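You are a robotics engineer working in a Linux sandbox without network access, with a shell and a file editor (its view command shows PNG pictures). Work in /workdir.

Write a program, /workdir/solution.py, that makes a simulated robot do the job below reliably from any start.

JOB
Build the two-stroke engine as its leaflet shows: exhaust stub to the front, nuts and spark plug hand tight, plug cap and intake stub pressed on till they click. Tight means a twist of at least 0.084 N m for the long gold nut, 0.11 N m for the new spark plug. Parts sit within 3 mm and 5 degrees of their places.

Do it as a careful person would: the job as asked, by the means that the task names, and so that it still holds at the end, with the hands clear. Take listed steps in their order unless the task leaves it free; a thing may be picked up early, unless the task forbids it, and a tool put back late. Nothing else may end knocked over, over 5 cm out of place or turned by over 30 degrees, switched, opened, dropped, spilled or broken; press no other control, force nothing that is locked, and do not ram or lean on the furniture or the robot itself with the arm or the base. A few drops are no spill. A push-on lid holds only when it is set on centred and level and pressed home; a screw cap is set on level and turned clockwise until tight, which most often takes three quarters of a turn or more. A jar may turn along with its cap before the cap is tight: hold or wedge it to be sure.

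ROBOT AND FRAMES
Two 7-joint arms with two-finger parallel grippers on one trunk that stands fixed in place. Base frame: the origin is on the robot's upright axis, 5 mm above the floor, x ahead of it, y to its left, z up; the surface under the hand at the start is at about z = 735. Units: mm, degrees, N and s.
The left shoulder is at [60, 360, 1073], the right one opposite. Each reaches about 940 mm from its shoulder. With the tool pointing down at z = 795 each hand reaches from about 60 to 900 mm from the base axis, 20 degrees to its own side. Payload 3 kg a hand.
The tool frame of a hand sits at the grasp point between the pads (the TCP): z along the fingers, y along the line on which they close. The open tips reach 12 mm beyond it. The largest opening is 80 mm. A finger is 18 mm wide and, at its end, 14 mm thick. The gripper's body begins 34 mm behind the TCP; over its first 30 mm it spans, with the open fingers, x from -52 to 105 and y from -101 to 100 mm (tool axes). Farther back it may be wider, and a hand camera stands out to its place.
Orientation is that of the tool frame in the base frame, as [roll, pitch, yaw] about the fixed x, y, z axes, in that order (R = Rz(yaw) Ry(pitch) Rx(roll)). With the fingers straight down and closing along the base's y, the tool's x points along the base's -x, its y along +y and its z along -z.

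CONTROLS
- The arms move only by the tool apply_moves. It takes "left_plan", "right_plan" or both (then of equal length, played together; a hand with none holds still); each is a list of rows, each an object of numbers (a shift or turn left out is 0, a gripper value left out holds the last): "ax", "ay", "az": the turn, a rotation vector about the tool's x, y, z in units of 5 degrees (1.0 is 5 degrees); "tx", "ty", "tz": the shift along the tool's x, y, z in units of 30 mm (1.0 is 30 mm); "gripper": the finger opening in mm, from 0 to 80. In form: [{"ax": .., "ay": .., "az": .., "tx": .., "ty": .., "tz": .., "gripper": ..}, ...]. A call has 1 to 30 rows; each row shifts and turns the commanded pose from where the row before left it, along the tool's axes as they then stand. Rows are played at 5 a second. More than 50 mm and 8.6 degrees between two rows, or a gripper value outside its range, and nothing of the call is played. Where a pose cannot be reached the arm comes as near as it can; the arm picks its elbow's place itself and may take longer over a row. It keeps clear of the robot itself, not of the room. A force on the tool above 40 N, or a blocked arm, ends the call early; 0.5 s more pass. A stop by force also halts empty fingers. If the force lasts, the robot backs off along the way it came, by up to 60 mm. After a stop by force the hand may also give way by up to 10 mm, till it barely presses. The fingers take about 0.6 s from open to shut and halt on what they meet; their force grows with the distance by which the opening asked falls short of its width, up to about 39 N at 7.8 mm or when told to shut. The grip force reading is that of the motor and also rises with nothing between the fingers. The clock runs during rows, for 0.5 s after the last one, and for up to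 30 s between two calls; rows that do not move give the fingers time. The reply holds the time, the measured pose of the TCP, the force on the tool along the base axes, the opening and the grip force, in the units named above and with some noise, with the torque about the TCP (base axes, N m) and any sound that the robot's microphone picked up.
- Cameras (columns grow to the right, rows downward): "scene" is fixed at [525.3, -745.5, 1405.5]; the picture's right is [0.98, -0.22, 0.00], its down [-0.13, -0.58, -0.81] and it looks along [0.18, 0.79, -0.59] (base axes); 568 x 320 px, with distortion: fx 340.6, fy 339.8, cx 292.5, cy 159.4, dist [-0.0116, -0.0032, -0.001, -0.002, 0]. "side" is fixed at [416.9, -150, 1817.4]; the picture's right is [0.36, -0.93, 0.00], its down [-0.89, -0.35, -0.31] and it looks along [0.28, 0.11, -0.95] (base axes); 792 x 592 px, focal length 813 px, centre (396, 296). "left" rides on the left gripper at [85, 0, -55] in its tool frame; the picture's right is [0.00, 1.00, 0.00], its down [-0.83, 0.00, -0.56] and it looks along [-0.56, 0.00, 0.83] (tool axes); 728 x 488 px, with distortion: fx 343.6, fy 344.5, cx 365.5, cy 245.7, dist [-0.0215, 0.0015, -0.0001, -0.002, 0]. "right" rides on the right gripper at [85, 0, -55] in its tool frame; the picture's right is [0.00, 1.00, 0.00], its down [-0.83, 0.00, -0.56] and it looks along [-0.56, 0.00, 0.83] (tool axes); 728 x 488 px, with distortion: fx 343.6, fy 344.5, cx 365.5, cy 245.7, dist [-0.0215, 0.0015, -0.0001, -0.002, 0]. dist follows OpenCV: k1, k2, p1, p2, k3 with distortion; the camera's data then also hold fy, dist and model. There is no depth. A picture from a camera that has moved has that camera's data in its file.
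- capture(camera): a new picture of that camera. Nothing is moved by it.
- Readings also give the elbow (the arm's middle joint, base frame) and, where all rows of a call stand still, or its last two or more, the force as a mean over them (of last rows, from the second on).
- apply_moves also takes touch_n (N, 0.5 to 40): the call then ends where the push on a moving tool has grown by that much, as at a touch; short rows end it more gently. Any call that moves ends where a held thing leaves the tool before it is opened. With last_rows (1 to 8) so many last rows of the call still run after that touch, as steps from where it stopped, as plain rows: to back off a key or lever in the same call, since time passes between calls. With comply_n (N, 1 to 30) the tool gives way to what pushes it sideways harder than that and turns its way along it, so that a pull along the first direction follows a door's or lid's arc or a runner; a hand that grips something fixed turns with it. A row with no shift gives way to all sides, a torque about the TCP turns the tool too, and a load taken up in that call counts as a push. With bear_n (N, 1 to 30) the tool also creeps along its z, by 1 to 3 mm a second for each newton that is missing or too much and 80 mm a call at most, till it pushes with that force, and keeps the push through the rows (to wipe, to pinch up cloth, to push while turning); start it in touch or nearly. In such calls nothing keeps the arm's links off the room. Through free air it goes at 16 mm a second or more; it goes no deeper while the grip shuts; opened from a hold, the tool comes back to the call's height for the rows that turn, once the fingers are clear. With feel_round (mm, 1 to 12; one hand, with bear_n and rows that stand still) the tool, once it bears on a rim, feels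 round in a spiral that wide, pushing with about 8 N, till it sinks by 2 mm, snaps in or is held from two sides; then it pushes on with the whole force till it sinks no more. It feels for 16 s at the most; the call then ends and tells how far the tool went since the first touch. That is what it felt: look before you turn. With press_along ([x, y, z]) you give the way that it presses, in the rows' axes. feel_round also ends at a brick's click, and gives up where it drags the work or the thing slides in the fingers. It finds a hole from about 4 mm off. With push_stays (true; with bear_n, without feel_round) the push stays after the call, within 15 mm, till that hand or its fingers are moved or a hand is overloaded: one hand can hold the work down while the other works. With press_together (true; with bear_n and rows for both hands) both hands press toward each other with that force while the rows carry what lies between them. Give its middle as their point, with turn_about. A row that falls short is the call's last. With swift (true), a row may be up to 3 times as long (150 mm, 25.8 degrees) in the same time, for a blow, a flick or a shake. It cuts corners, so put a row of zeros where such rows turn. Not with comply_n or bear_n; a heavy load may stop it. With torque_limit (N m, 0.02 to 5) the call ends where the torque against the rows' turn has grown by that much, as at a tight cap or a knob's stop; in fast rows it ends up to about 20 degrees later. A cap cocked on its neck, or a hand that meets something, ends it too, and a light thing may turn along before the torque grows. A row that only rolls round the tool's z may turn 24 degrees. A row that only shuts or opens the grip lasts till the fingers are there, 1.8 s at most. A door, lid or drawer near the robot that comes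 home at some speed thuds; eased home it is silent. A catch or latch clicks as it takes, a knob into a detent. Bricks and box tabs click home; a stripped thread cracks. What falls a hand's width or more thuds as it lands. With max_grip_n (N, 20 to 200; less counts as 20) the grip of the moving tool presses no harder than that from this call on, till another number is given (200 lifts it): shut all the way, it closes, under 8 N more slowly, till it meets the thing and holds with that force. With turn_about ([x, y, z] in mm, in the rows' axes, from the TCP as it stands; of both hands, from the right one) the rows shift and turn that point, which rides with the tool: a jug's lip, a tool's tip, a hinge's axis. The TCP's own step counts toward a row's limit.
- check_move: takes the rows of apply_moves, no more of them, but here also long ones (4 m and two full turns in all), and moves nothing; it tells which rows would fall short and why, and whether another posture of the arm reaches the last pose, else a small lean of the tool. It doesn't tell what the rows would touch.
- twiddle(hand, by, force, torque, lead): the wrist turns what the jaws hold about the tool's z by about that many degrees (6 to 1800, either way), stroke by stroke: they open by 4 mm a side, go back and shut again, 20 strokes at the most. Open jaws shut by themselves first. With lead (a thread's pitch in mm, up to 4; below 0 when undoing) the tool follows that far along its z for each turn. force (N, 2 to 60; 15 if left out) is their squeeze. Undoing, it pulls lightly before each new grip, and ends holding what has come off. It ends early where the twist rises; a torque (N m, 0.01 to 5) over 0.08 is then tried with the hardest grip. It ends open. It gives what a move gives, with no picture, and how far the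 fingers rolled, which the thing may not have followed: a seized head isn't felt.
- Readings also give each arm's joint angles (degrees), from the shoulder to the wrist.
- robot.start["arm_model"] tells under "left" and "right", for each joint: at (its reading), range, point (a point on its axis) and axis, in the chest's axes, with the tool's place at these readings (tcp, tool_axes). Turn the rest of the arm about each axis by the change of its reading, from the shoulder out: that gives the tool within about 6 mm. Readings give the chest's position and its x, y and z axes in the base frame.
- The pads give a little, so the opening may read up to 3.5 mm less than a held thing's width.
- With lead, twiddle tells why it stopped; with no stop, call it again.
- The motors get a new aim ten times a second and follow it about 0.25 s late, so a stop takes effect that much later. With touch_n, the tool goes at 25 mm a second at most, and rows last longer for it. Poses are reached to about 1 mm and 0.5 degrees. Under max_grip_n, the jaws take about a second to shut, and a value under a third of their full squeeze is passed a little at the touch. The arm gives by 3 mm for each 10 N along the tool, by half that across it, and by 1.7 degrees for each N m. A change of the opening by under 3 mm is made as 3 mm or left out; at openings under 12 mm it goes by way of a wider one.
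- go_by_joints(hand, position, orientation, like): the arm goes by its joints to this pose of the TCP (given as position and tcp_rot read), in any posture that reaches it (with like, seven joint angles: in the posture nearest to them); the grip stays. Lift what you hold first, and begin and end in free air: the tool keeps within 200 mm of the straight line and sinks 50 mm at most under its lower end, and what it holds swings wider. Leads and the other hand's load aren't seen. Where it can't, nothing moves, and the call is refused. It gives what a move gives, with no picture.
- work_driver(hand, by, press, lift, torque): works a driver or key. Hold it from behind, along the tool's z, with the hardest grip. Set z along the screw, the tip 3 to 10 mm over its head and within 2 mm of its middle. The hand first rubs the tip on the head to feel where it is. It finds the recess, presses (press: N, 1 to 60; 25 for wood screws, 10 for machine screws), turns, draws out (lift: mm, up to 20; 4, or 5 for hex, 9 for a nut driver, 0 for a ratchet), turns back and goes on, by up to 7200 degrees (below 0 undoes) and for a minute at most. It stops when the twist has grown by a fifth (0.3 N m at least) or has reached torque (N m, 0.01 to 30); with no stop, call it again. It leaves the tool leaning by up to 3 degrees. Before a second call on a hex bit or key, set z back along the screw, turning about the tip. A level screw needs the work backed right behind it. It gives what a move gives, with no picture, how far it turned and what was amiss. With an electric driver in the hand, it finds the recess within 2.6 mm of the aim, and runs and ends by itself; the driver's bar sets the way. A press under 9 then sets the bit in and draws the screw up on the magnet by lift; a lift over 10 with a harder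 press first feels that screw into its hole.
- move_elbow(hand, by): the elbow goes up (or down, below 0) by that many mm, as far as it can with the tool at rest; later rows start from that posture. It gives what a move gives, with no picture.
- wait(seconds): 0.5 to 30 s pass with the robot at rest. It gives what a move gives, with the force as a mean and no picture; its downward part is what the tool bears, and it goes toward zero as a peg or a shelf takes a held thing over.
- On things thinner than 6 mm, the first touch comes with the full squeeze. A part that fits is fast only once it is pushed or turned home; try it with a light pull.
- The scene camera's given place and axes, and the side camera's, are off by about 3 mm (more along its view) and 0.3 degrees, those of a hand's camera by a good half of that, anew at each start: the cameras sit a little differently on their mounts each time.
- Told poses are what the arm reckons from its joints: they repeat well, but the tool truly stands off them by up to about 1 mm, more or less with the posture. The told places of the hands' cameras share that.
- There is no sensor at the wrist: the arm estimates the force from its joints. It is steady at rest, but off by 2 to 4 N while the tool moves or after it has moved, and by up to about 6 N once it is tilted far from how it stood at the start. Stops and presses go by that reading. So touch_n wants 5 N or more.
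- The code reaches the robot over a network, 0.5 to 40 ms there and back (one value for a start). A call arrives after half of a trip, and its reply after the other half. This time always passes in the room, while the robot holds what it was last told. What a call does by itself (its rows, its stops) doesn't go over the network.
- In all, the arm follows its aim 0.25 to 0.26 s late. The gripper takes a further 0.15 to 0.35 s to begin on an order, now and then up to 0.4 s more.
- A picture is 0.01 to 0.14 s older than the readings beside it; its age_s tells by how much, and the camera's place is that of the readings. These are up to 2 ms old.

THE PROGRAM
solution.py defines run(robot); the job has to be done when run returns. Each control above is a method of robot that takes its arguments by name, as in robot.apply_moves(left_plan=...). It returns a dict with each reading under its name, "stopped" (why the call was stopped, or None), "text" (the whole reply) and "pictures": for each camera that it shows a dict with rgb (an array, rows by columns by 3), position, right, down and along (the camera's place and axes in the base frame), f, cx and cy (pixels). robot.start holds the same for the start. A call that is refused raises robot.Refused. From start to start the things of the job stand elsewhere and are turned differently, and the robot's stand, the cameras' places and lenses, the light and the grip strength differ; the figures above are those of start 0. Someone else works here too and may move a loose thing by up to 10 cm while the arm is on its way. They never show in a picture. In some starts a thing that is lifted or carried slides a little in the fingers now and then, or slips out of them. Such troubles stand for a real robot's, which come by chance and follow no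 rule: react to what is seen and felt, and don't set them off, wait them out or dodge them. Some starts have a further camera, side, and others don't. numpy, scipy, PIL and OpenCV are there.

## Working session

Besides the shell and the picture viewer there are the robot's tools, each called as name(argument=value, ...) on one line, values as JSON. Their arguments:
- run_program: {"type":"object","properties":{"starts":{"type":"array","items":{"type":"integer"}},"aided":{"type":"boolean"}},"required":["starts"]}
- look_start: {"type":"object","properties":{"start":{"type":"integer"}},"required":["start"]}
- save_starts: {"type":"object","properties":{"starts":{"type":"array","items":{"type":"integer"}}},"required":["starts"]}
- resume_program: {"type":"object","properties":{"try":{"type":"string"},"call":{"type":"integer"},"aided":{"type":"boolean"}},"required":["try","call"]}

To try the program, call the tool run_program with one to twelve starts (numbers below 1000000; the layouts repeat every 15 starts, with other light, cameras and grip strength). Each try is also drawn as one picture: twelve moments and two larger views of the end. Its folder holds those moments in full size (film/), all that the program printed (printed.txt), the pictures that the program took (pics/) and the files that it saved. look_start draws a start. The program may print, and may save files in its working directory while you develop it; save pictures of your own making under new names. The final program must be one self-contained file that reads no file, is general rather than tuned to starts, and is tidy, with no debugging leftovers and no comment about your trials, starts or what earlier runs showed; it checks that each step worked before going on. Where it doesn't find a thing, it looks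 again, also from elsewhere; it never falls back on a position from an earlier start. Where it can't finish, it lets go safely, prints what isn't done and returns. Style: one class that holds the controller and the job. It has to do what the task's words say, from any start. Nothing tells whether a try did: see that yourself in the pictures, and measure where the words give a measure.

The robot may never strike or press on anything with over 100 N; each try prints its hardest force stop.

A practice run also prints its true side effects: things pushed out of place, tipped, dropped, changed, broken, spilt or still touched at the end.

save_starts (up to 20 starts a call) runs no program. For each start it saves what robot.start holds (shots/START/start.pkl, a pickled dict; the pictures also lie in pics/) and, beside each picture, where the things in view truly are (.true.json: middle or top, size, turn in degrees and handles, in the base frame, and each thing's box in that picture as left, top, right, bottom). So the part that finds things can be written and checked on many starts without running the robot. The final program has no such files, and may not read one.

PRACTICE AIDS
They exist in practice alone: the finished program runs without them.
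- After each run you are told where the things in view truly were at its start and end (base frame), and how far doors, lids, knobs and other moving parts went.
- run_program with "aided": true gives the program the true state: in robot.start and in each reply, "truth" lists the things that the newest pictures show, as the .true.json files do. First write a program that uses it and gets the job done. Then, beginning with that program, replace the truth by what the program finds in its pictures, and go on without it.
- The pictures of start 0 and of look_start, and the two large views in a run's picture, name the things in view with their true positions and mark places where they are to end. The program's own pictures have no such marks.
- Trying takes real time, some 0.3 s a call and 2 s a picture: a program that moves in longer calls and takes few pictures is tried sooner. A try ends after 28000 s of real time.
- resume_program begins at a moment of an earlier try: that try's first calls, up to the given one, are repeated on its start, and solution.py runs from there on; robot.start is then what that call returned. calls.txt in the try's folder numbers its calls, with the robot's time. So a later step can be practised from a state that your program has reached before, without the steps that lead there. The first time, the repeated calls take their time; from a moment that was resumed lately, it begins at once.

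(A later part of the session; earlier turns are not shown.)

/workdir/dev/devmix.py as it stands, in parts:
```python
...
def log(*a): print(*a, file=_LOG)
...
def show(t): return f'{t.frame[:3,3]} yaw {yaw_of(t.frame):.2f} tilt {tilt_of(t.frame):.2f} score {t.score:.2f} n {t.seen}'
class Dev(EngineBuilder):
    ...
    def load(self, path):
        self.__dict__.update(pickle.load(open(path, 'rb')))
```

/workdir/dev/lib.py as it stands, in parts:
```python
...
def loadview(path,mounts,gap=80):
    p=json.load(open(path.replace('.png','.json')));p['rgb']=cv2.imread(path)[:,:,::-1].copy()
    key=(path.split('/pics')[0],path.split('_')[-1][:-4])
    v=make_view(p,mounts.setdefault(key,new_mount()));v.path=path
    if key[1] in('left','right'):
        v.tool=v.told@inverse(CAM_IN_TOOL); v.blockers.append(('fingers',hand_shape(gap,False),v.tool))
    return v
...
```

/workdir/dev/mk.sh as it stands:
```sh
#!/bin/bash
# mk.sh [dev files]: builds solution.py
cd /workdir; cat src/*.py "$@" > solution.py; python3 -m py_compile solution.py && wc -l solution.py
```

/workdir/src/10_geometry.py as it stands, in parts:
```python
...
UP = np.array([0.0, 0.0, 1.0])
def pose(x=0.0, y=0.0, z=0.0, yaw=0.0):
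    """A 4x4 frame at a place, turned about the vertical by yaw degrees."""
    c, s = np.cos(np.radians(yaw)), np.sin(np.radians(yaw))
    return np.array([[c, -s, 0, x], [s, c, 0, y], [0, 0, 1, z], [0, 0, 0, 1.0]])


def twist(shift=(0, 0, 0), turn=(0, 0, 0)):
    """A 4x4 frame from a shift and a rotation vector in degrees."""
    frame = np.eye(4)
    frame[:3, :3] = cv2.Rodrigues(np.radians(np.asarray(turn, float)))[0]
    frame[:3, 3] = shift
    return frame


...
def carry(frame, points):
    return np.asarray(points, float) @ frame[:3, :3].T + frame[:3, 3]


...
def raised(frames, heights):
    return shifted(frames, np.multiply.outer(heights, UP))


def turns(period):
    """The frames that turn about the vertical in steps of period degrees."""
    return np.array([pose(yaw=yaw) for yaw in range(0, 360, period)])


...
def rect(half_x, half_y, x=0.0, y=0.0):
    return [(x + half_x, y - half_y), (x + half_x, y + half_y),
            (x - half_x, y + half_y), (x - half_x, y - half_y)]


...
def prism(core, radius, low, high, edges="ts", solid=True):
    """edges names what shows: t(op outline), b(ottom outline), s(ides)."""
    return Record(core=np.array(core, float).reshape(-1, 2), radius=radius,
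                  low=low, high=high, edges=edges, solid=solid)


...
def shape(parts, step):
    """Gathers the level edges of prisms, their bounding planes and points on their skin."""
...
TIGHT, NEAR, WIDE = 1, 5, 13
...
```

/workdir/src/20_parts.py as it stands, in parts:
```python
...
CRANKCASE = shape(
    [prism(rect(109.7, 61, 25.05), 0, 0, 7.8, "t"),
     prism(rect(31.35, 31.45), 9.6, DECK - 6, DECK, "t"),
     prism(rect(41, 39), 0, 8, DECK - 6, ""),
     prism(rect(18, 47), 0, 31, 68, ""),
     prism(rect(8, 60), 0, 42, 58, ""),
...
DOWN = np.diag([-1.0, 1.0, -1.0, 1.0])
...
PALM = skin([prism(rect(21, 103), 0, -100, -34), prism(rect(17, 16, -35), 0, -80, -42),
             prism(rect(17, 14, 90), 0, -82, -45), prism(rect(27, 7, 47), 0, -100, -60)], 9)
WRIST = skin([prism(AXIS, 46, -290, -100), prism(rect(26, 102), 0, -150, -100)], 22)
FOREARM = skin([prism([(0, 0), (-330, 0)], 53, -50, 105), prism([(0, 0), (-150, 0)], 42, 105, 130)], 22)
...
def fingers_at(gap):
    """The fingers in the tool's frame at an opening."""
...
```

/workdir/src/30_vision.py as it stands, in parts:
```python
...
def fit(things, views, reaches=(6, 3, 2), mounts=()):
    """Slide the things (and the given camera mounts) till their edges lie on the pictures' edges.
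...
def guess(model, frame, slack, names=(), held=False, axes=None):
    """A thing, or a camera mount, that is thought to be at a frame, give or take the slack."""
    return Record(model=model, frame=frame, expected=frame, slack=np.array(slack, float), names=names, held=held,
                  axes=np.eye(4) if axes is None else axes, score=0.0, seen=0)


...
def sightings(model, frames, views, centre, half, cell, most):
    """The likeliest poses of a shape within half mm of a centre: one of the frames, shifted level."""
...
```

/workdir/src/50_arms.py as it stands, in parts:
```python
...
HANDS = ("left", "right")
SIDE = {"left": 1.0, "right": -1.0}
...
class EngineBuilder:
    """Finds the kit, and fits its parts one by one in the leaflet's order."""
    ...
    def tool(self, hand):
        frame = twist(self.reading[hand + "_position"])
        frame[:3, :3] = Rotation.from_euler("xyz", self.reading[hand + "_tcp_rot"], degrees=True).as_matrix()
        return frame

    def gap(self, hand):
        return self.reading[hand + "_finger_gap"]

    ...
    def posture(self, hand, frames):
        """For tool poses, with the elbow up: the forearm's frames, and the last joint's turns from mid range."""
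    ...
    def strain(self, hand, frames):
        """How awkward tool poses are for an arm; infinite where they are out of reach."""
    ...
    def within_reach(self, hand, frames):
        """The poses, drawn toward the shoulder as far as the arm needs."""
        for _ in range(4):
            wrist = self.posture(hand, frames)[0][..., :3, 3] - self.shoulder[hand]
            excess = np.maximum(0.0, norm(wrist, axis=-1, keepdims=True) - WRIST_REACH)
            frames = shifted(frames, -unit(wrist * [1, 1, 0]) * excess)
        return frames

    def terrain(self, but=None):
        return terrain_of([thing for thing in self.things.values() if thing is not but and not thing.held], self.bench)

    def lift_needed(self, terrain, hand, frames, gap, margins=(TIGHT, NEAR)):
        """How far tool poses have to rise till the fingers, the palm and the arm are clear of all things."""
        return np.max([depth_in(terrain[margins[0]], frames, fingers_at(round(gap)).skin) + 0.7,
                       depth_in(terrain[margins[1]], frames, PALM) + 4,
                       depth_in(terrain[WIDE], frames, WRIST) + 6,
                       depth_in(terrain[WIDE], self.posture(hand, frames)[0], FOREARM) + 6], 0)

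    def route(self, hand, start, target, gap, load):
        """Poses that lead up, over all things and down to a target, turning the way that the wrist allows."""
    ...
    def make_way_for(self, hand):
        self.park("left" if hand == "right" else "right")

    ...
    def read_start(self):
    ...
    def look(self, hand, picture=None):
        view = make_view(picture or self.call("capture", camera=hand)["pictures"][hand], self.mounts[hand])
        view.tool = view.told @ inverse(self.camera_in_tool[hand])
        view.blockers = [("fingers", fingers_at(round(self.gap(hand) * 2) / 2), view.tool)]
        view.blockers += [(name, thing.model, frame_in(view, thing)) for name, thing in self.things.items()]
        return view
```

View /workdir/view/scenes.png

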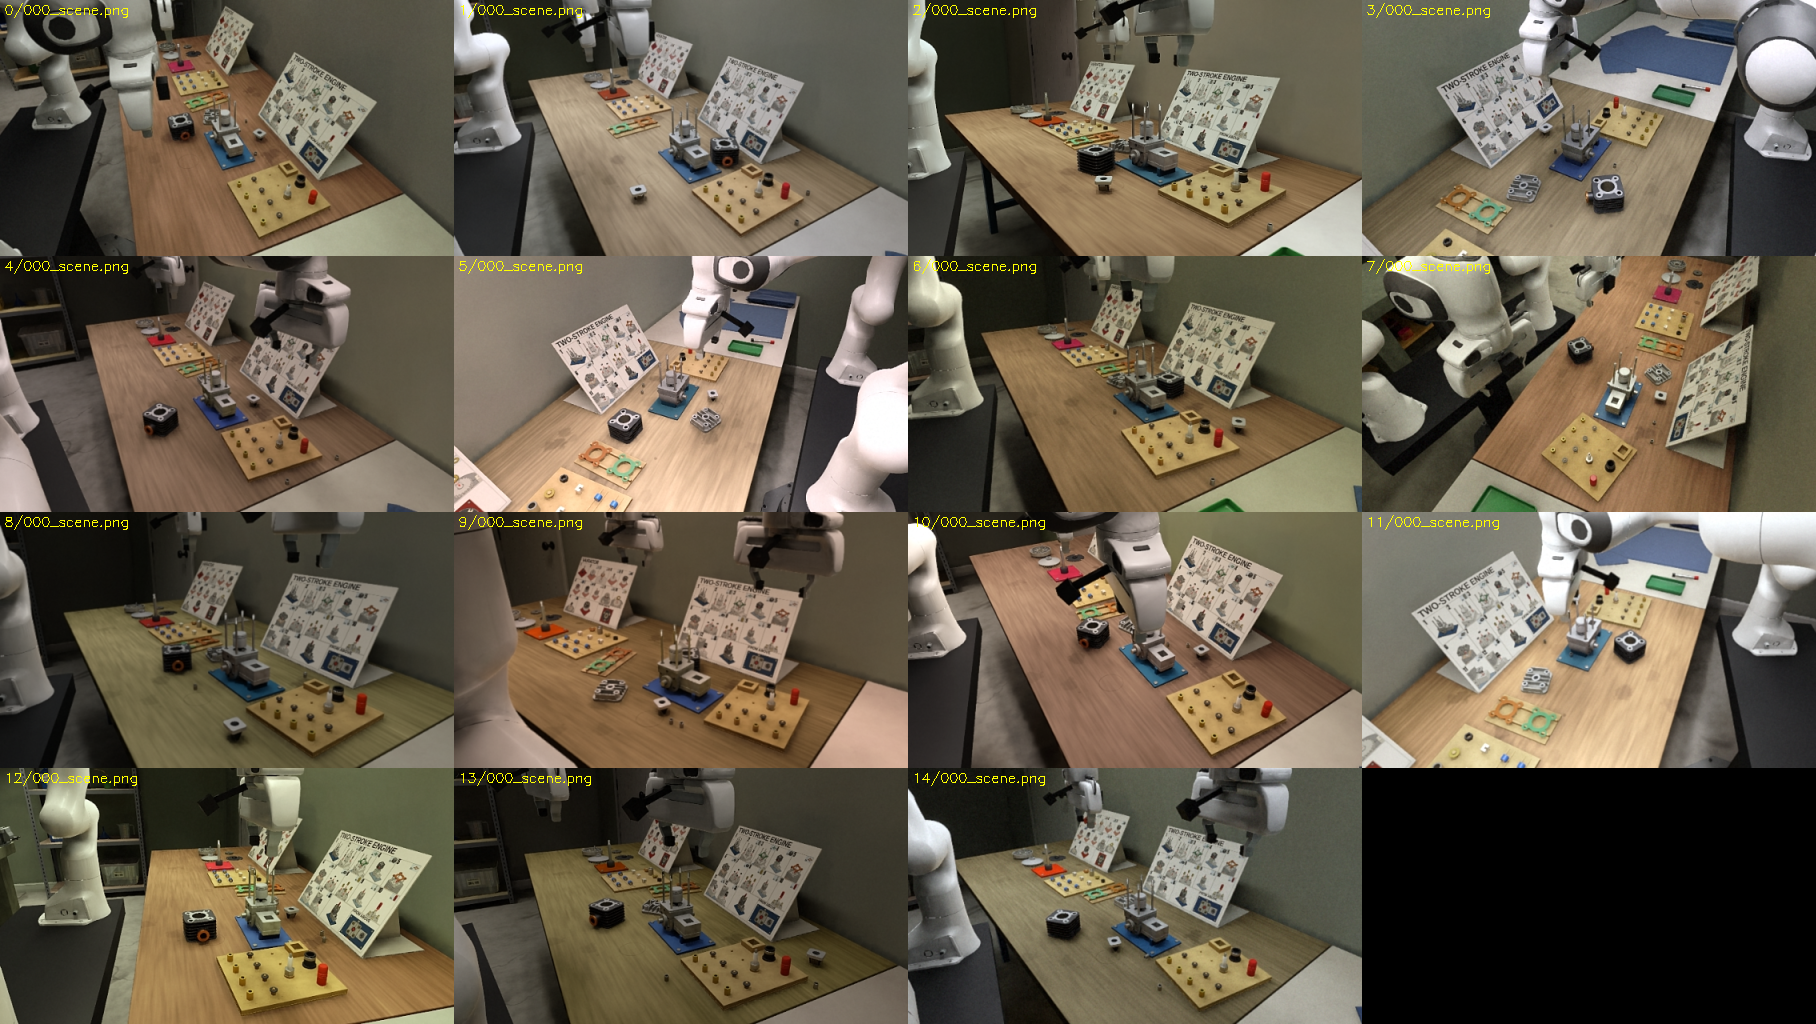

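```bash
cd /workdir && sed -i "s/hand_shape(gap,False)/fingers_at(gap)/" dev/lib.py && cat > src/55_survey.py <<'EOF'
    def sight(self, hand, point, heading, pitch, distance):
        """The tool pose that has a point in the middle of the hand's picture."""
        camera = self.camera_in_tool[hand]
        return pose(*point, heading) @ DOWN @ twist(turn=(0, pitch, 0)) @ twist(-carry(camera, UP * distance))

    def look_from(self, hand, frame):
        frame = self.within_reach(hand, frame)
        lift = self.lift_needed(self.terrain(), hand, frame, self.gap(hand), (WIDE, WIDE)) + 15
        self.make_way_for(hand)
        self.travel(hand, self.within_reach(hand, raised(frame, max(0.0, lift))))
        return self.look(hand)

    # ---- finding things

    def find_crankcase(self, views):
        found = []
        for view in views:
            for _, frame in sightings(CRANKCASE, raised(turns(3)[75:106], self.bench), [view], (700, 0), (300, 550), 3.5, 2):
                found.append(guess(CRANKCASE, frame, [10, 10, 10, 0.02, 0.02, 5], ("crankcase",)))
                fit(found[-1:], [view], (8, 4, 2))
        return max((case for case in found if case.score > 0.7), key=lambda case: (case.score - 0.45) * case.seen,
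                   default=None)

    def tour(self, hand):
        """Pictures of one hand's half of the bench, and of the crankcase from several sides."""
        side, case = SIDE[hand], self.things["crankcase"].frame[:3, 3]
        stops = [((-130, 300 * side - 60, 0), 0, 18, 340), ((-130, 60 * side - 60, 0), 20, 18, 340),
                 ((0, 0, 110), -10, -20, 250), ((0, 0, 110), 85, -15, 250),
                 ((130, 80 * side - 60, 0), 130, 34, 380), ((130, 330 * side - 60, 0), 140, 34, 340),
                 ((0, 300 * side - 60, 0), 80, 10, 320)]
        return [self.look_from(hand, self.sight(hand, case + offset, -side * heading, pitch, distance))
                for offset, heading, pitch, distance in stops]

EOF
cat > dev/s1.py <<'EOF'
def run(robot):
    s=Dev(robot);log(time.ctime());s.read_start()
    V=[s.look(h,robot.start['pictures'][h]) for h in HANDS]
    E=s.things['crankcase']=s.find_crankcase(V);s.bench=E.frame[2,3];log(show(E))
    s.things['leaflet']=guess(shape([prism(rect(300,90,84,340),0,0,270)],20),E.frame,[1]*6)
    T={}
    oc=s.call
    def call(c,**a):
        r=oc(c,**a)
        for t in r.get('truth') or (): T[(t['name'],tuple(t['centre']))]=t
        return r
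    s.call=call
    for h in HANDS: V+=s.tour(h);log(h,s.reading['clock'],time.ctime())
    json.dump(list(T.values()),open('truth.json','w'))
EOF
dev/mk.sh dev/devmix.py dev/s1.py; cat > /tmp/t4.py <<'EOF'
exec(open('/workdir/dev/lib.py').read())
import time
En=pickle.load(open('dev/engines.pkl','rb'))
for i in (0,8,11):
    st=pickle.load(open(f'shots/{i}/start.pkl','rb'))
    s=EngineBuilder(Record(start=st));s.read_start()
    E=s.things['crankcase']=guess(CRANKCASE,En[i],[1]*6);s.bench=E.frame[2,3]
    s.things['leaflet']=guess(shape([prism(rect(300,90,84,340),0,0,270)],20),E.frame,[1]*6)
    cur={h:s.tool(h) for h in HANDS}
    def travel(h,t,**k):
        t0=time.time();r=s.route(h,cur[h],t,80,None);cur[h]=t
        print(i,h,t[:3,3],f'strain {s.strain(h,t):.2f} turn {s.posture(h,t)[1]:.0f} n {len(r)} zmax {r[:,2,3].max():.0f} {time.time()-t0:.2f}s')
    s.travel=travel;s.look=lambda h:None;s.make_way_for=lambda h:None
    for h in HANDS: s.tour(h)
print(len(PALM),len(WRIST),len(FOREARM),len(fingers_at(20).skin))
EOF
python3 /tmp/t4.py
```

```text
855 solution.py
0 left [509.01 284.07 982.77] strain 0.03 turn 52 n 7 zmax 1143 0.03s
0 left [510.96  54.64 982.77] strain 0.05 turn 56 n 7 zmax 983 0.03s
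0 left [566.71  25.9  968.18] strain 0.56 turn 108 n 8 zmax 983 0.03s
0 left [662.08 137.05 976.84] strain 0.50 turn -33 n 13 zmax 977 0.03s
0 left [ 775.19   33.96 1021.65] strain 2.23 turn -43 n 10 zmax 1022 0.03s
0 left [770.32 288.65 981.65] strain 1.05 turn -56 n 8 zmax 1022 0.03s
0 left [660.28 340.14 957.78] strain 0.34 turn -24 n 10 zmax 982 0.03s
0 right [ 508.03 -315.41  981.77] strain 0.02 turn -49 n 5 zmax 1089 0.03s
0 right [509.7  -86.37 981.77] strain 0.04 turn -54 n 7 zmax 982 0.03s
0 right [566.75  62.94 966.78] strain 0.66 turn -113 n 8 zmax 982 0.03s
0 right [660.9  -49.57 975.46] strain 0.40 turn 25 n 13 zmax 975 0.03s
0 right [ 775.26  -67.82 1020.96] strain 1.56 turn 43 n 10 zmax 1021 0.03s
0 right [ 770.61 -322.53  980.96] strain 1.05 turn 59 n 8 zmax 1021 0.03s
0 right [ 659.12 -373.12  956.66] strain 0.37 turn 27 n 10 zmax 981 0.03s
8 left [481.16 506.08 994.36] strain 0.02 turn 31 n 5 zmax 1120 0.03s
8 left [483.26 276.73 994.36] strain 0.00 turn 38 n 7 zmax 994 0.03s
8 left [539.41 247.9  979.88] strain 0.23 turn 84 n 8 zmax 994 0.02s
8 left [634.87 358.44 988.51] strain 0.79 turn -54 n 13 zmax 989 0.03s
8 left [ 748.31  255.73 1033.36] strain 1.08 turn -48 n 10 zmax 1033 0.03s
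8 left [743.38 510.27 993.36] strain 1.18 turn -77 n 8 zmax 1033 0.03s
8 left [633.07 561.98 969.36] strain 0.58 turn -45 n 10 zmax 993 0.03s
8 right [479.92 -92.95 994.1 ] strain 0.15 turn -70 n 6 zmax 1119 0.03s
8 right [481.33 135.85 994.1 ] strain 0.14 turn -70 n 7 zmax 994 0.03s
8 right [538.96 285.26 978.88] strain 2.20 turn -119 n 8 zmax 994 0.03s
8 right [632.65 171.74 987.59] strain 0.47 turn 5 n 13 zmax 988 0.03s
8 right [ 696.29  102.58 1033.45] strain inf turn 37 n 10 zmax 1033 0.03s
8 right [ 742.92 -101.9   993.45] strain 1.07 turn 46 n 7 zmax 1033 0.03s
8 right [ 630.68 -151.87  968.93] strain 0.19 turn 8 n 10 zmax 993 0.03s
11 left [518.8   63.13 993.23] strain 0.16 turn 71 n 6 zmax 1104 0.03s
11 left [ 520.89 -166.19  993.23] strain 1.20 turn 70 n 7 zmax 993 0.03s
11 left [ 577.05 -195.01  978.68] strain 0.72 turn 116 n 8 zmax 993 0.03s
11 left [672.6  -84.36 987.32] strain 0.28 turn -13 n 13 zmax 987 0.03s
11 left [ 698.09 -101.24 1032.25] strain inf turn -37 n 10 zmax 1032 0.03s
11 left [781.14  67.49 992.25] strain 1.20 turn -49 n 6 zmax 1032 0.03s
11 left [670.74 119.18 968.21] strain 0.19 turn -7 n 10 zmax 992 0.03s
11 right [ 517.31 -536.11  992.72] strain 0.02 turn -29 n 8 zmax 1177 0.03s
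11 right [ 518.84 -307.42  992.72] strain 0.01 turn -35 n 7 zmax 993 0.03s
11 right [ 576.54 -157.86  977.38] strain 0.36 turn -94 n 8 zmax 993 0.03s
11 right [ 670.63 -271.31  986.1 ] strain 0.67 turn 46 n 13 zmax 986 0.03s
11 right [ 785.6  -290.27 1032.17] strain 1.12 turn 53 n 10 zmax 1032 0.03s
11 right [ 781.13 -544.83  992.17] strain 1.29 turn 83 n 8 zmax 1032 0.03s
11 right [ 668.63 -595.11  967.5 ] strain 0.62 turn 47 n 10 zmax 992 0.03s
1320 380 900 708
```

run_program(starts=[0,1,2,3,4,5,6,7,8,9,10,11], aided=true)

```text
start 0: the program ran to its end; ended at 48 s after 30 calls; force stops 0; side effects: none; picture: runs/013_start0/film.png
truly, at the start (base frame, mm): green base gasket middle [594.0, 343.0, 752.0], turned -70.0 degrees; copper head gasket middle [698.0, 380.0, 752.0], turned -70.0 degrees; finned cylinder barrel middle [515.0, 138.0, 766.0], turned 10.0 degrees; small finned head middle [654.0, 212.0, 748.0], turned -102.0 degrees; hollow dowel middle [782.0, 155.0, 743.0], turned 56.0 degrees; hollow dowel middle [763.0, -50.0, 743.0], turned 81.0 degrees; thick black washer middle [719.0, -180.0, 760.0], turned -78.0 degrees; thick black washer middle [730.0, -229.0, 760.0], turned -78.0 degrees; thick black washer middle [740.0, -278.0, 760.0], turned -78.0 degrees; thick black washer middle [751.0, -327.0, 760.0], turned -78.0 degrees; reed valve middle [804.0, 37.0, 752.0], turned -60.0 degrees; long gold nut middle [668.0, -191.0, 758.0], turned -78.0 degrees; long gold nut middle [679.0, -240.0, 758.0], turned -78.0 degrees; long gold nut middle [689.0, -289.0, 758.0], turned -78.0 degrees; long gold nut middle [700.0, -338.0, 758.0], turned -78.0 degrees; new spark plug middle [799.0, -265.0, 774.0], turned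 -78.0 degrees
truly, at the end (base frame, mm): green base gasket middle [594.0, 343.0, 752.0], turned -70.0 degrees; copper head gasket middle [698.0, 380.0, 752.0], turned -70.0 degrees; finned cylinder barrel middle [515.0, 138.0, 766.0], turned 10.0 degrees; small finned head middle [654.0, 212.0, 748.0], turned -102.0 degrees; hollow dowel middle [782.0, 155.0, 743.0], turned 56.0 degrees; hollow dowel middle [763.0, -50.0, 743.0], turned 81.0 degrees; thick black washer middle [719.0, -180.0, 760.0], turned -78.0 degrees; thick black washer middle [730.0, -229.0, 760.0], turned -78.0 degrees; thick black washer middle [740.0, -278.0, 760.0], turned -78.0 degrees; thick black washer middle [751.0, -327.0, 760.0], turned -78.0 degrees; reed valve middle [804.0, 37.0, 752.0], turned -60.0 degrees; long gold nut middle [668.0, -191.0, 758.0], turned -78.0 degrees; long gold nut middle [679.0, -240.0, 758.0], turned -78.0 degrees; long gold nut middle [689.0, -289.0, 758.0], turned -78.0 degrees; long gold nut middle [700.0, -338.0, 758.0], turned -78.0 degrees; new spark plug middle [799.0, -265.0, 774.0], turned -78.0 degrees

start 1: the program ran to its end; ended at 48 s after 30 calls; force stops 0; side effects: none; picture: runs/013_start1/film.png
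truly, at the start (base frame, mm): green base gasket middle [508.0, 292.0, 747.0], turned -76.0 degrees; copper head gasket middle [614.0, 319.0, 747.0], turned -76.0 degrees; finned cylinder barrel middle [802.0, -56.0, 761.0], turned -16.0 degrees; small finned head middle [747.0, 176.0, 743.0], turned -92.0 degrees; hollow dowel middle [944.0, -315.0, 738.0], turned 164.0 degrees; hollow dowel middle [836.0, -405.0, 738.0], turned -125.0 degrees; thick black washer middle [715.0, -199.0, 755.0], turned -76.0 degrees; thick black washer middle [727.0, -247.0, 755.0], turned -76.0 degrees; thick black washer middle [738.0, -296.0, 755.0], turned -76.0 degrees; thick black washer middle [750.0, -344.0, 755.0], turned -76.0 degrees; reed valve middle [480.0, -157.0, 747.0], turned -177.0 degrees; long gold nut middle [664.0, -211.0, 753.0], turned -76.0 degrees; long gold nut middle [676.0, -260.0, 753.0], turned -76.0 degrees; long gold nut middle [688.0, -308.0, 753.0], turned -76.0 degrees; long gold nut middle [700.0, -357.0, 753.0], turned -76.0 degrees; new spark plug middle [797.0, -282.0, 770.0], turned -76.0 degrees
truly, at the end (base frame, mm): green base gasket middle [508.0, 292.0, 747.0], turned -76.0 degrees; copper head gasket middle [614.0, 319.0, 747.0], turned -76.0 degrees; finned cylinder barrel middle [802.0, -56.0, 761.0], turned -16.0 degrees; small finned head middle [747.0, 176.0, 743.0], turned -92.0 degrees; hollow dowel middle [944.0, -315.0, 738.0], turned 164.0 degrees; hollow dowel middle [836.0, -405.0, 738.0], turned -125.0 degrees; thick black washer middle [715.0, -199.0, 755.0], turned -76.0 degrees; thick black washer middle [727.0, -247.0, 755.0], turned -76.0 degrees; thick black washer middle [738.0, -296.0, 755.0], turned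 -76.0 degrees; thick black washer middle [750.0, -344.0, 755.0], turned -76.0 degrees; reed valve middle [480.0, -157.0, 747.0], turned -177.0 degrees; long gold nut middle [664.0, -211.0, 753.0], turned -76.0 degrees; long gold nut middle [676.0, -260.0, 753.0], turned -76.0 degrees; long gold nut middle [688.0, -308.0, 753.0], turned -76.0 degrees; long gold nut middle [700.0, -357.0, 753.0], turned -76.0 degrees; new spark plug middle [797.0, -282.0, 770.0], turned -76.0 degrees

start 2: the program ran to its end; ended at 49 s after 30 calls; force stops 0; side effects: none; picture: runs/013_start2/film.png
truly, at the start (base frame, mm): green base gasket middle [550.0, 398.0, 758.0], turned -78.0 degrees; copper head gasket middle [658.0, 421.0, 758.0], turned -78.0 degrees; finned cylinder barrel middle [543.0, 139.0, 773.0], turned 119.0 degrees; small finned head middle [680.0, 280.0, 755.0], turned -52.0 degrees; hollow dowel middle [752.0, -340.0, 749.0], turned -17.0 degrees; hollow dowel middle [776.0, 82.0, 749.0], turned -141.0 degrees; thick black washer middle [708.0, -104.0, 766.0], turned -74.0 degrees; thick black washer middle [722.0, -152.0, 766.0], turned -74.0 degrees; thick black washer middle [736.0, -200.0, 766.0], turned -74.0 degrees; thick black washer middle [749.0, -248.0, 766.0], turned -74.0 degrees; reed valve middle [509.0, -18.0, 758.0], turned -26.0 degrees; long gold nut middle [658.0, -118.0, 765.0], turned -74.0 degrees; long gold nut middle [672.0, -166.0, 765.0], turned -74.0 degrees; long gold nut middle [686.0, -214.0, 765.0], turned -74.0 degrees; long gold nut middle [699.0, -262.0, 765.0], turned -74.0 degrees; new spark plug middle [793.0, -183.0, 781.0], turned -74.0 degrees
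truly, at the end (base frame, mm): green base gasket middle [550.0, 398.0, 758.0], turned -78.0 degrees; copper head gasket middle [658.0, 421.0, 758.0], turned -78.0 degrees; finned cylinder barrel middle [543.0, 139.0, 773.0], turned 119.0 degrees; small finned head middle [680.0, 280.0, 755.0], turned -52.0 degrees; hollow dowel middle [752.0, -340.0, 749.0], turned -17.0 degrees; hollow dowel middle [776.0, 82.0, 749.0], turned -141.0 degrees; thick black washer middle [708.0, -104.0, 766.0], turned -74.0 degrees; thick black washer middle [722.0, -152.0, 766.0], turned -74.0 degrees; thick black washer middle [736.0, -200.0, 766.0], turned -74.0 degrees; thick black washer middle [749.0, -248.0, 766.0], turned -74.0 degrees; reed valve middle [509.0, -18.0, 758.0], turned -26.0 degrees; long gold nut middle [658.0, -118.0, 765.0], turned -74.0 degrees; long gold nut middle [672.0, -166.0, 765.0], turned -74.0 degrees; long gold nut middle [686.0, -214.0, 765.0], turned -74.0 degrees; long gold nut middle [699.0, -262.0, 765.0], turned -74.0 degrees; new spark plug middle [793.0, -183.0, 781.0], turned -74.0 degrees

start 3: the program ran to its end; ended at 48 s after 30 calls; force stops 0; side effects: none; picture: runs/013_start3/film.png
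truly, at the start (base frame, mm): green base gasket middle [813.0, 275.0, 764.0], turned -98.0 degrees; copper head gasket middle [922.0, 260.0, 764.0], turned -98.0 degrees; finned cylinder barrel middle [524.0, 114.0, 778.0], turned 118.0 degrees; small finned head middle [764.0, 159.0, 760.0], turned -80.0 degrees; hollow dowel middle [751.0, -31.0, 755.0], turned 75.0 degrees; hollow dowel middle [537.0, -33.0, 755.0], turned 10.0 degrees; thick black washer middle [535.0, -197.0, 772.0], turned -97.0 degrees; thick black washer middle [530.0, -246.0, 772.0], turned -97.0 degrees; thick black washer middle [524.0, -296.0, 772.0], turned -97.0 degrees; thick black washer middle [518.0, -346.0, 772.0], turned -97.0 degrees; reed valve middle [829.0, -116.0, 764.0], turned -110.0 degrees; long gold nut middle [484.0, -191.0, 770.0], turned -96.0 degrees; long gold nut middle [478.0, -240.0, 770.0], turned -97.0 degrees; long gold nut middle [472.0, -290.0, 770.0], turned -97.0 degrees; long gold nut middle [466.0, -340.0, 770.0], turned -97.0 degrees; new spark plug middle [583.0, -303.0, 787.0], turned -97.0 degrees
truly, at the end (base frame, mm): green base gasket middle [813.0, 275.0, 764.0], turned -98.0 degrees; copper head gasket middle [922.0, 260.0, 764.0], turned -98.0 degrees; finned cylinder barrel middle [524.0, 114.0, 778.0], turned 118.0 degrees; small finned head middle [764.0, 159.0, 760.0], turned -80.0 degrees; hollow dowel middle [751.0, -31.0, 755.0], turned 75.0 degrees; hollow dowel middle [537.0, -33.0, 755.0], turned 10.0 degrees; thick black washer middle [535.0, -197.0, 772.0], turned -97.0 degrees; thick black washer middle [530.0, -246.0, 772.0], turned -97.0 degrees; thick black washer middle [524.0, -296.0, 772.0], turned -97.0 degrees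; thick black washer middle [518.0, -346.0, 772.0], turned -97.0 degrees; reed valve middle [829.0, -116.0, 764.0], turned -110.0 degrees; long gold nut middle [484.0, -191.0, 770.0], turned -96.0 degrees; long gold nut middle [478.0, -240.0, 770.0], turned -97.0 degrees; long gold nut middle [472.0, -290.0, 770.0], turned -97.0 degrees; long gold nut middle [466.0, -340.0, 770.0], turned -97.0 degrees; new spark plug middle [583.0, -303.0, 787.0], turned -97.0 degrees

start 4: the program ran to its end; ended at 48 s after 30 calls; force stops 0; side effects: none; picture: runs/013_start4/film.png
truly, at the start (base frame, mm): green base gasket middle [737.0, 361.0, 751.0], turned -92.0 degrees; copper head gasket middle [847.0, 357.0, 751.0], turned -92.0 degrees; finned cylinder barrel middle [441.0, 60.0, 766.0], turned -67.0 degrees; small finned head middle [751.0, 224.0, 748.0], turned 167.0 degrees; hollow dowel middle [598.0, -367.0, 742.0], turned -87.0 degrees; hollow dowel middle [778.0, -396.0, 742.0], turned 44.0 degrees; thick black washer middle [645.0, -150.0, 759.0], turned -106.0 degrees; thick black washer middle [631.0, -198.0, 759.0], turned -106.0 degrees; thick black washer middle [617.0, -246.0, 759.0], turned -106.0 degrees; thick black washer middle [604.0, -294.0, 759.0], turned -106.0 degrees; reed valve middle [781.0, -26.0, 751.0], turned 92.0 degrees; long gold nut middle [595.0, -135.0, 758.0], turned -106.0 degrees; long gold nut middle [581.0, -184.0, 758.0], turned -106.0 degrees; long gold nut middle [567.0, -232.0, 758.0], turned -106.0 degrees; long gold nut middle [554.0, -280.0, 758.0], turned -106.0 degrees; new spark plug middle [675.0, -262.0, 774.0], turned -106.0 degrees
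truly, at the end (base frame, mm): green base gasket middle [737.0, 361.0, 751.0], turned -92.0 degrees; copper head gasket middle [847.0, 357.0, 751.0], turned -92.0 degrees; finned cylinder barrel middle [441.0, 60.0, 766.0], turned -67.0 degrees; small finned head middle [751.0, 224.0, 748.0], turned 167.0 degrees; hollow dowel middle [598.0, -367.0, 742.0], turned -87.0 degrees; hollow dowel middle [778.0, -396.0, 742.0], turned 44.0 degrees; thick black washer middle [645.0, -150.0, 759.0], turned -106.0 degrees; thick black washer middle [631.0, -198.0, 759.0], turned -106.0 degrees; thick black washer middle [617.0, -246.0, 759.0], turned -106.0 degrees; thick black washer middle [604.0, -294.0, 759.0], turned -106.0 degrees; reed valve middle [781.0, -26.0, 751.0], turned 92.0 degrees; long gold nut middle [595.0, -135.0, 758.0], turned -106.0 degrees; long gold nut middle [581.0, -184.0, 758.0], turned -106.0 degrees; long gold nut middle [567.0, -232.0, 758.0], turned -106.0 degrees; long gold nut middle [554.0, -280.0, 758.0], turned -106.0 degrees; new spark plug middle [675.0, -262.0, 774.0], turned -106.0 degrees

start 5: the program ran to its end; ended at 50 s after 30 calls; force stops 0; side effects: none; picture: runs/013_start5/film.png
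truly, at the start (base frame, mm): green base gasket middle [630.0, 527.0, 764.0], turned -91.0 degrees; copper head gasket middle [740.0, 526.0, 764.0], turned -91.0 degrees; finned cylinder barrel middle [730.0, 396.0, 778.0], turned 89.0 degrees; small finned head middle [499.0, 226.0, 760.0], turned 70.0 degrees; hollow dowel middle [819.0, 152.0, 755.0], turned -17.0 degrees; hollow dowel middle [796.0, 194.0, 755.0], turned -142.0 degrees; thick black washer middle [637.0, -36.0, 772.0], turned -87.0 degrees; thick black washer middle [640.0, -86.0, 772.0], turned -87.0 degrees; thick black washer middle [643.0, -136.0, 772.0], turned -87.0 degrees; thick black washer middle [646.0, -186.0, 772.0], turned -87.0 degrees; reed valve middle [526.0, 97.0, 764.0], turned 128.0 degrees; long gold nut middle [585.0, -39.0, 770.0], turned -87.0 degrees; long gold nut middle [588.0, -89.0, 770.0], turned -87.0 degrees; long gold nut middle [591.0, -139.0, 770.0], turned -87.0 degrees; long gold nut middle [594.0, -189.0, 770.0], turned -87.0 degrees; new spark plug middle [703.0, -133.0, 786.0], turned -87.0 degrees
truly, at the end (base frame, mm): green base gasket middle [630.0, 527.0, 764.0], turned -91.0 degrees; copper head gasket middle [740.0, 526.0, 764.0], turned -91.0 degrees; finned cylinder barrel middle [730.0, 396.0, 778.0], turned 89.0 degrees; small finned head middle [499.0, 226.0, 760.0], turned 70.0 degrees; hollow dowel middle [819.0, 152.0, 755.0], turned -17.0 degrees; hollow dowel middle [796.0, 194.0, 755.0], turned -142.0 degrees; thick black washer middle [637.0, -36.0, 772.0], turned -87.0 degrees; thick black washer middle [640.0, -86.0, 772.0], turned -87.0 degrees; thick black washer middle [643.0, -136.0, 772.0], turned -87.0 degrees; thick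 black washer middle [646.0, -186.0, 772.0], turned -87.0 degrees; reed valve middle [526.0, 97.0, 764.0], turned 128.0 degrees; long gold nut middle [585.0, -39.0, 770.0], turned -87.0 degrees; long gold nut middle [588.0, -89.0, 770.0], turned -87.0 degrees; long gold nut middle [591.0, -139.0, 770.0], turned -87.0 degrees; long gold nut middle [594.0, -189.0, 770.0], turned -87.0 degrees; new spark plug middle [703.0, -133.0, 786.0], turned -87.0 degrees

start 6: the program ran to its end; ended at 48 s after 30 calls; force stops 0; side effects: none; picture: runs/013_start6/film.png
truly, at the start (base frame, mm): green base gasket middle [598.0, 447.0, 761.0], turned -81.0 degrees; copper head gasket middle [707.0, 464.0, 761.0], turned -81.0 degrees; finned cylinder barrel middle [753.0, 184.0, 776.0], turned 115.0 degrees; small finned head middle [614.0, 320.0, 758.0], turned -66.0 degrees; hollow dowel middle [636.0, -287.0, 752.0], turned 61.0 degrees; hollow dowel middle [524.0, 100.0, 752.0], turned 124.0 degrees; thick black washer middle [590.0, -43.0, 769.0], turned -85.0 degrees; thick black washer middle [594.0, -93.0, 769.0], turned -85.0 degrees; thick black washer middle [598.0, -143.0, 769.0], turned -85.0 degrees; thick black washer middle [602.0, -193.0, 769.0], turned -85.0 degrees; reed valve middle [821.0, -122.0, 761.0], turned -126.0 degrees; long gold nut middle [538.0, -47.0, 768.0], turned -85.0 degrees; long gold nut middle [542.0, -97.0, 768.0], turned -85.0 degrees; long gold nut middle [546.0, -147.0, 768.0], turned -85.0 degrees; long gold nut middle [551.0, -197.0, 768.0], turned -85.0 degrees; new spark plug middle [658.0, -138.0, 784.0], turned -85.0 degrees
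truly, at the end (base frame, mm): green base gasket middle [598.0, 447.0, 761.0], turned -81.0 degrees; copper head gasket middle [707.0, 464.0, 761.0], turned -81.0 degrees; finned cylinder barrel middle [753.0, 184.0, 776.0], turned 115.0 degrees; small finned head middle [614.0, 320.0, 758.0], turned -66.0 degrees; hollow dowel middle [636.0, -287.0, 752.0], turned 61.0 degrees; hollow dowel middle [524.0, 100.0, 752.0], turned 124.0 degrees; thick black washer middle [590.0, -43.0, 769.0], turned -85.0 degrees; thick black washer middle [594.0, -93.0, 769.0], turned -85.0 degrees; thick black washer middle [598.0, -143.0, 769.0], turned -85.0 degrees; thick black washer middle [602.0, -193.0, 769.0], turned -85.0 degrees; reed valve middle [821.0, -122.0, 761.0], turned -126.0 degrees; long gold nut middle [538.0, -47.0, 768.0], turned -85.0 degrees; long gold nut middle [542.0, -97.0, 768.0], turned -85.0 degrees; long gold nut middle [546.0, -147.0, 768.0], turned -85.0 degrees; long gold nut middle [551.0, -197.0, 768.0], turned -85.0 degrees; new spark plug middle [658.0, -138.0, 784.0], turned -85.0 degrees

start 7: the program ran to its end; ended at 49 s after 30 calls; force stops 0; side effects: none; picture: runs/013_start7/film.png
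truly, at the start (base frame, mm): green base gasket middle [566.0, 525.0, 750.0], turned -76.0 degrees; copper head gasket middle [673.0, 552.0, 750.0], turned -76.0 degrees; finned cylinder barrel middle [359.0, 296.0, 764.0], turned 155.0 degrees; small finned head middle [687.0, 384.0, 746.0], turned 69.0 degrees; hollow dowel middle [784.0, 168.0, 741.0], turned -154.0 degrees; hollow dowel middle [812.0, 97.0, 741.0], turned 101.0 degrees; thick black washer middle [628.0, 17.0, 758.0], turned -93.0 degrees; thick black washer middle [625.0, -33.0, 758.0], turned -93.0 degrees; thick black washer middle [623.0, -83.0, 758.0], turned -93.0 degrees; thick black washer middle [620.0, -133.0, 758.0], turned -93.0 degrees; reed valve middle [750.0, 274.0, 750.0], turned 17.0 degrees; long gold nut middle [576.0, 20.0, 756.0], turned -93.0 degrees; long gold nut middle [573.0, -30.0, 756.0], turned -93.0 degrees; long gold nut middle [571.0, -80.0, 756.0], turned -93.0 degrees; long gold nut middle [568.0, -130.0, 756.0], turned -93.0 degrees; new spark plug middle [682.0, -86.0, 773.0], turned -93.0 degrees
truly, at the end (base frame, mm): green base gasket middle [566.0, 525.0, 750.0], turned -76.0 degrees; copper head gasket middle [673.0, 552.0, 750.0], turned -76.0 degrees; finned cylinder barrel middle [359.0, 296.0, 764.0], turned 155.0 degrees; small finned head middle [687.0, 384.0, 746.0], turned 69.0 degrees; hollow dowel middle [784.0, 168.0, 741.0], turned -154.0 degrees; hollow dowel middle [812.0, 97.0, 741.0], turned 101.0 degrees; thick black washer middle [628.0, 17.0, 758.0], turned -93.0 degrees; thick black washer middle [625.0, -33.0, 758.0], turned -93.0 degrees; thick black washer middle [623.0, -83.0, 758.0], turned -93.0 degrees; thick black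 washer middle [620.0, -133.0, 758.0], turned -93.0 degrees; reed valve middle [750.0, 274.0, 750.0], turned 17.0 degrees; long gold nut middle [576.0, 20.0, 756.0], turned -93.0 degrees; long gold nut middle [573.0, -30.0, 756.0], turned -93.0 degrees; long gold nut middle [571.0, -80.0, 756.0], turned -93.0 degrees; long gold nut middle [568.0, -130.0, 756.0], turned -93.0 degrees; new spark plug middle [682.0, -86.0, 773.0], turned -93.0 degrees

start 8: the program ran to its end; ended at 51 s after 30 calls; force stops 0; side effects: none; picture: runs/013_start8/film.png
truly, at the start (base frame, mm): green base gasket middle [520.0, 569.0, 764.0], turned -69.0 degrees; copper head gasket middle [623.0, 609.0, 764.0], turned -69.0 degrees; finned cylinder barrel middle [482.0, 413.0, 779.0], turned -5.0 degrees; small finned head middle [635.0, 455.0, 761.0], turned -86.0 degrees; hollow dowel middle [829.0, 212.0, 755.0], turned -89.0 degrees; hollow dowel middle [504.0, 241.0, 755.0], turned 112.0 degrees; thick black washer middle [680.0, 78.0, 772.0], turned -73.0 degrees; thick black washer middle [694.0, 30.0, 772.0], turned -73.0 degrees; thick black washer middle [709.0, -18.0, 772.0], turned -73.0 degrees; thick black washer middle [724.0, -65.0, 772.0], turned -73.0 degrees; reed valve middle [538.0, -4.0, 764.0], turned -79.0 degrees; long gold nut middle [630.0, 63.0, 771.0], turned -73.0 degrees; long gold nut middle [645.0, 15.0, 771.0], turned -73.0 degrees; long gold nut middle [659.0, -33.0, 771.0], turned -73.0 degrees; long gold nut middle [674.0, -81.0, 771.0], turned -73.0 degrees; new spark plug middle [766.0, 0.0, 787.0], turned -73.0 degrees
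truly, at the end (base frame, mm): green base gasket middle [520.0, 569.0, 764.0], turned -69.0 degrees; copper head gasket middle [623.0, 609.0, 764.0], turned -69.0 degrees; finned cylinder barrel middle [482.0, 413.0, 779.0], turned -5.0 degrees; small finned head middle [635.0, 455.0, 761.0], turned -86.0 degrees; hollow dowel middle [829.0, 212.0, 755.0], turned -89.0 degrees; hollow dowel middle [504.0, 241.0, 755.0], turned 112.0 degrees; thick black washer middle [680.0, 78.0, 772.0], turned -73.0 degrees; thick black washer middle [694.0, 30.0, 772.0], turned -73.0 degrees; thick black washer middle [709.0, -18.0, 772.0], turned -73.0 degrees; thick black washer middle [724.0, -65.0, 772.0], turned -73.0 degrees; reed valve middle [538.0, -4.0, 764.0], turned -79.0 degrees; long gold nut middle [630.0, 63.0, 771.0], turned -73.0 degrees; long gold nut middle [645.0, 15.0, 771.0], turned -73.0 degrees; long gold nut middle [659.0, -33.0, 771.0], turned -73.0 degrees; long gold nut middle [674.0, -81.0, 771.0], turned -73.0 degrees; new spark plug middle [766.0, 0.0, 787.0], turned -73.0 degrees

start 9: the program ran to its end; ended at 49 s after 30 calls; force stops 0; side effects: none; picture: runs/013_start9/film.png
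truly, at the start (base frame, mm): green base gasket middle [598.0, 283.0, 766.0], turned -71.0 degrees; copper head gasket middle [702.0, 318.0, 766.0], turned -71.0 degrees; finned cylinder barrel middle [784.0, 69.0, 780.0], turned -136.0 degrees; small finned head middle [521.0, 125.0, 762.0], turned 34.0 degrees; hollow dowel middle [534.0, -112.0, 757.0], turned 146.0 degrees; hollow dowel middle [541.0, -141.0, 757.0], turned 152.0 degrees; thick black washer middle [672.0, -192.0, 774.0], turned -81.0 degrees; thick black washer middle [680.0, -241.0, 774.0], turned -81.0 degrees; thick black washer middle [688.0, -290.0, 774.0], turned -81.0 degrees; thick black washer middle [697.0, -339.0, 774.0], turned -81.0 degrees; reed valve middle [556.0, -57.0, 766.0], turned 71.0 degrees; long gold nut middle [621.0, -200.0, 772.0], turned -80.0 degrees; long gold nut middle [629.0, -249.0, 772.0], turned -81.0 degrees; long gold nut middle [637.0, -299.0, 772.0], turned -81.0 degrees; long gold nut middle [645.0, -348.0, 772.0], turned -81.0 degrees; new spark plug middle [747.0, -280.0, 789.0], turned -81.0 degrees
truly, at the end (base frame, mm): green base gasket middle [598.0, 283.0, 766.0], turned -71.0 degrees; copper head gasket middle [702.0, 318.0, 766.0], turned -71.0 degrees; finned cylinder barrel middle [784.0, 69.0, 780.0], turned -136.0 degrees; small finned head middle [521.0, 125.0, 762.0], turned 34.0 degrees; hollow dowel middle [534.0, -112.0, 757.0], turned 146.0 degrees; hollow dowel middle [541.0, -141.0, 757.0], turned 152.0 degrees; thick black washer middle [672.0, -192.0, 774.0], turned -81.0 degrees; thick black washer middle [680.0, -241.0, 774.0], turned -81.0 degrees; thick black washer middle [688.0, -290.0, 774.0], turned -81.0 degrees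; thick black washer middle [697.0, -339.0, 774.0], turned -81.0 degrees; reed valve middle [556.0, -57.0, 766.0], turned 71.0 degrees; long gold nut middle [621.0, -200.0, 772.0], turned -80.0 degrees; long gold nut middle [629.0, -249.0, 772.0], turned -81.0 degrees; long gold nut middle [637.0, -299.0, 772.0], turned -81.0 degrees; long gold nut middle [645.0, -348.0, 772.0], turned -81.0 degrees; new spark plug middle [747.0, -280.0, 789.0], turned -81.0 degrees

start 10: the program ran to its end; ended at 48 s after 30 calls; force stops 0; side effects: none; picture: runs/013_start10/film.png
truly, at the start (base frame, mm): green base gasket middle [580.0, 348.0, 763.0], turned -82.0 degrees; copper head gasket middle [689.0, 363.0, 763.0], turned -82.0 degrees; finned cylinder barrel middle [553.0, 180.0, 777.0], turned -44.0 degrees; small finned head middle [715.0, 216.0, 759.0], turned 122.0 degrees; hollow dowel middle [788.0, 66.0, 754.0], turned 26.0 degrees; hollow dowel middle [851.0, 38.0, 754.0], turned -85.0 degrees; thick black washer middle [770.0, -179.0, 771.0], turned -83.0 degrees; thick black washer middle [776.0, -229.0, 771.0], turned -83.0 degrees; thick black washer middle [782.0, -278.0, 771.0], turned -83.0 degrees; thick black washer middle [789.0, -328.0, 771.0], turned -83.0 degrees; reed valve middle [868.0, -22.0, 763.0], turned -165.0 degrees; long gold nut middle [718.0, -186.0, 769.0], turned -83.0 degrees; long gold nut middle [725.0, -235.0, 769.0], turned -83.0 degrees; long gold nut middle [731.0, -285.0, 769.0], turned -83.0 degrees; long gold nut middle [737.0, -334.0, 769.0], turned -83.0 degrees; new spark plug middle [842.0, -271.0, 785.0], turned -83.0 degrees
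truly, at the end (base frame, mm): green base gasket middle [580.0, 348.0, 763.0], turned -82.0 degrees; copper head gasket middle [689.0, 363.0, 763.0], turned -82.0 degrees; finned cylinder barrel middle [553.0, 180.0, 777.0], turned -44.0 degrees; small finned head middle [715.0, 216.0, 759.0], turned 122.0 degrees; hollow dowel middle [788.0, 66.0, 754.0], turned 26.0 degrees; hollow dowel middle [851.0, 38.0, 754.0], turned -85.0 degrees; thick black washer middle [770.0, -179.0, 771.0], turned -83.0 degrees; thick black washer middle [776.0, -229.0, 771.0], turned -83.0 degrees; thick black washer middle [782.0, -278.0, 771.0], turned -83.0 degrees; thick black washer middle [789.0, -328.0, 771.0], turned -83.0 degrees; reed valve middle [868.0, -22.0, 763.0], turned -165.0 degrees; long gold nut middle [718.0, -186.0, 769.0], turned -83.0 degrees; long gold nut middle [725.0, -235.0, 769.0], turned -83.0 degrees; long gold nut middle [731.0, -285.0, 769.0], turned -83.0 degrees; long gold nut middle [737.0, -334.0, 769.0], turned -83.0 degrees; new spark plug middle [842.0, -271.0, 785.0], turned -83.0 degrees

start 11: the program ran to its end; ended at 48 s after 30 calls; force stops 0; side effects: none; picture: runs/013_start11/film.png
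truly, at the start (base frame, mm): green base gasket middle [737.0, 140.0, 762.0], turned -102.0 degrees; copper head gasket middle [845.0, 117.0, 762.0], turned -102.0 degrees; finned cylinder barrel middle [509.0, -202.0, 777.0], turned -42.0 degrees; small finned head middle [796.0, -7.0, 759.0], turned 93.0 degrees; hollow dowel middle [827.0, -193.0, 753.0], turned -73.0 degrees; hollow dowel middle [712.0, -135.0, 761.0], turned 88.0 degrees; thick black washer middle [558.0, -369.0, 770.0], turned -100.0 degrees; thick black washer middle [550.0, -419.0, 770.0], turned -100.0 degrees; thick black washer middle [541.0, -468.0, 770.0], turned -100.0 degrees; thick black washer middle [532.0, -517.0, 770.0], turned -100.0 degrees; reed valve middle [772.0, -463.0, 762.0], turned -90.0 degrees; long gold nut middle [507.0, -360.0, 769.0], turned -100.0 degrees; long gold nut middle [499.0, -410.0, 769.0], turned -100.0 degrees; long gold nut middle [490.0, -459.0, 769.0], turned -100.0 degrees; long gold nut middle [481.0, -508.0, 769.0], turned -100.0 degrees; new spark plug middle [600.0, -478.0, 785.0], turned -100.0 degrees
truly, at the end (base frame, mm): green base gasket middle [737.0, 140.0, 762.0], turned -102.0 degrees; copper head gasket middle [845.0, 117.0, 762.0], turned -102.0 degrees; finned cylinder barrel middle [509.0, -202.0, 777.0], turned -42.0 degrees; small finned head middle [796.0, -7.0, 759.0], turned 93.0 degrees; hollow dowel middle [827.0, -193.0, 753.0], turned -73.0 degrees; hollow dowel middle [712.0, -135.0, 761.0], turned 88.0 degrees; thick black washer middle [558.0, -369.0, 770.0], turned -100.0 degrees; thick black washer middle [550.0, -419.0, 770.0], turned -100.0 degrees; thick black washer middle [541.0, -468.0, 770.0],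 turned -100.0 degrees; thick black washer middle [532.0, -517.0, 770.0], turned -100.0 degrees; reed valve middle [772.0, -463.0, 762.0], turned -90.0 degrees; long gold nut middle [507.0, -360.0, 769.0], turned -100.0 degrees; long gold nut middle [499.0, -410.0, 769.0], turned -100.0 degrees; long gold nut middle [490.0, -459.0, 769.0], turned -100.0 degrees; long gold nut middle [481.0, -508.0, 769.0], turned -100.0 degrees; new spark plug middle [600.0, -478.0, 785.0], turned -100.0 degrees
```

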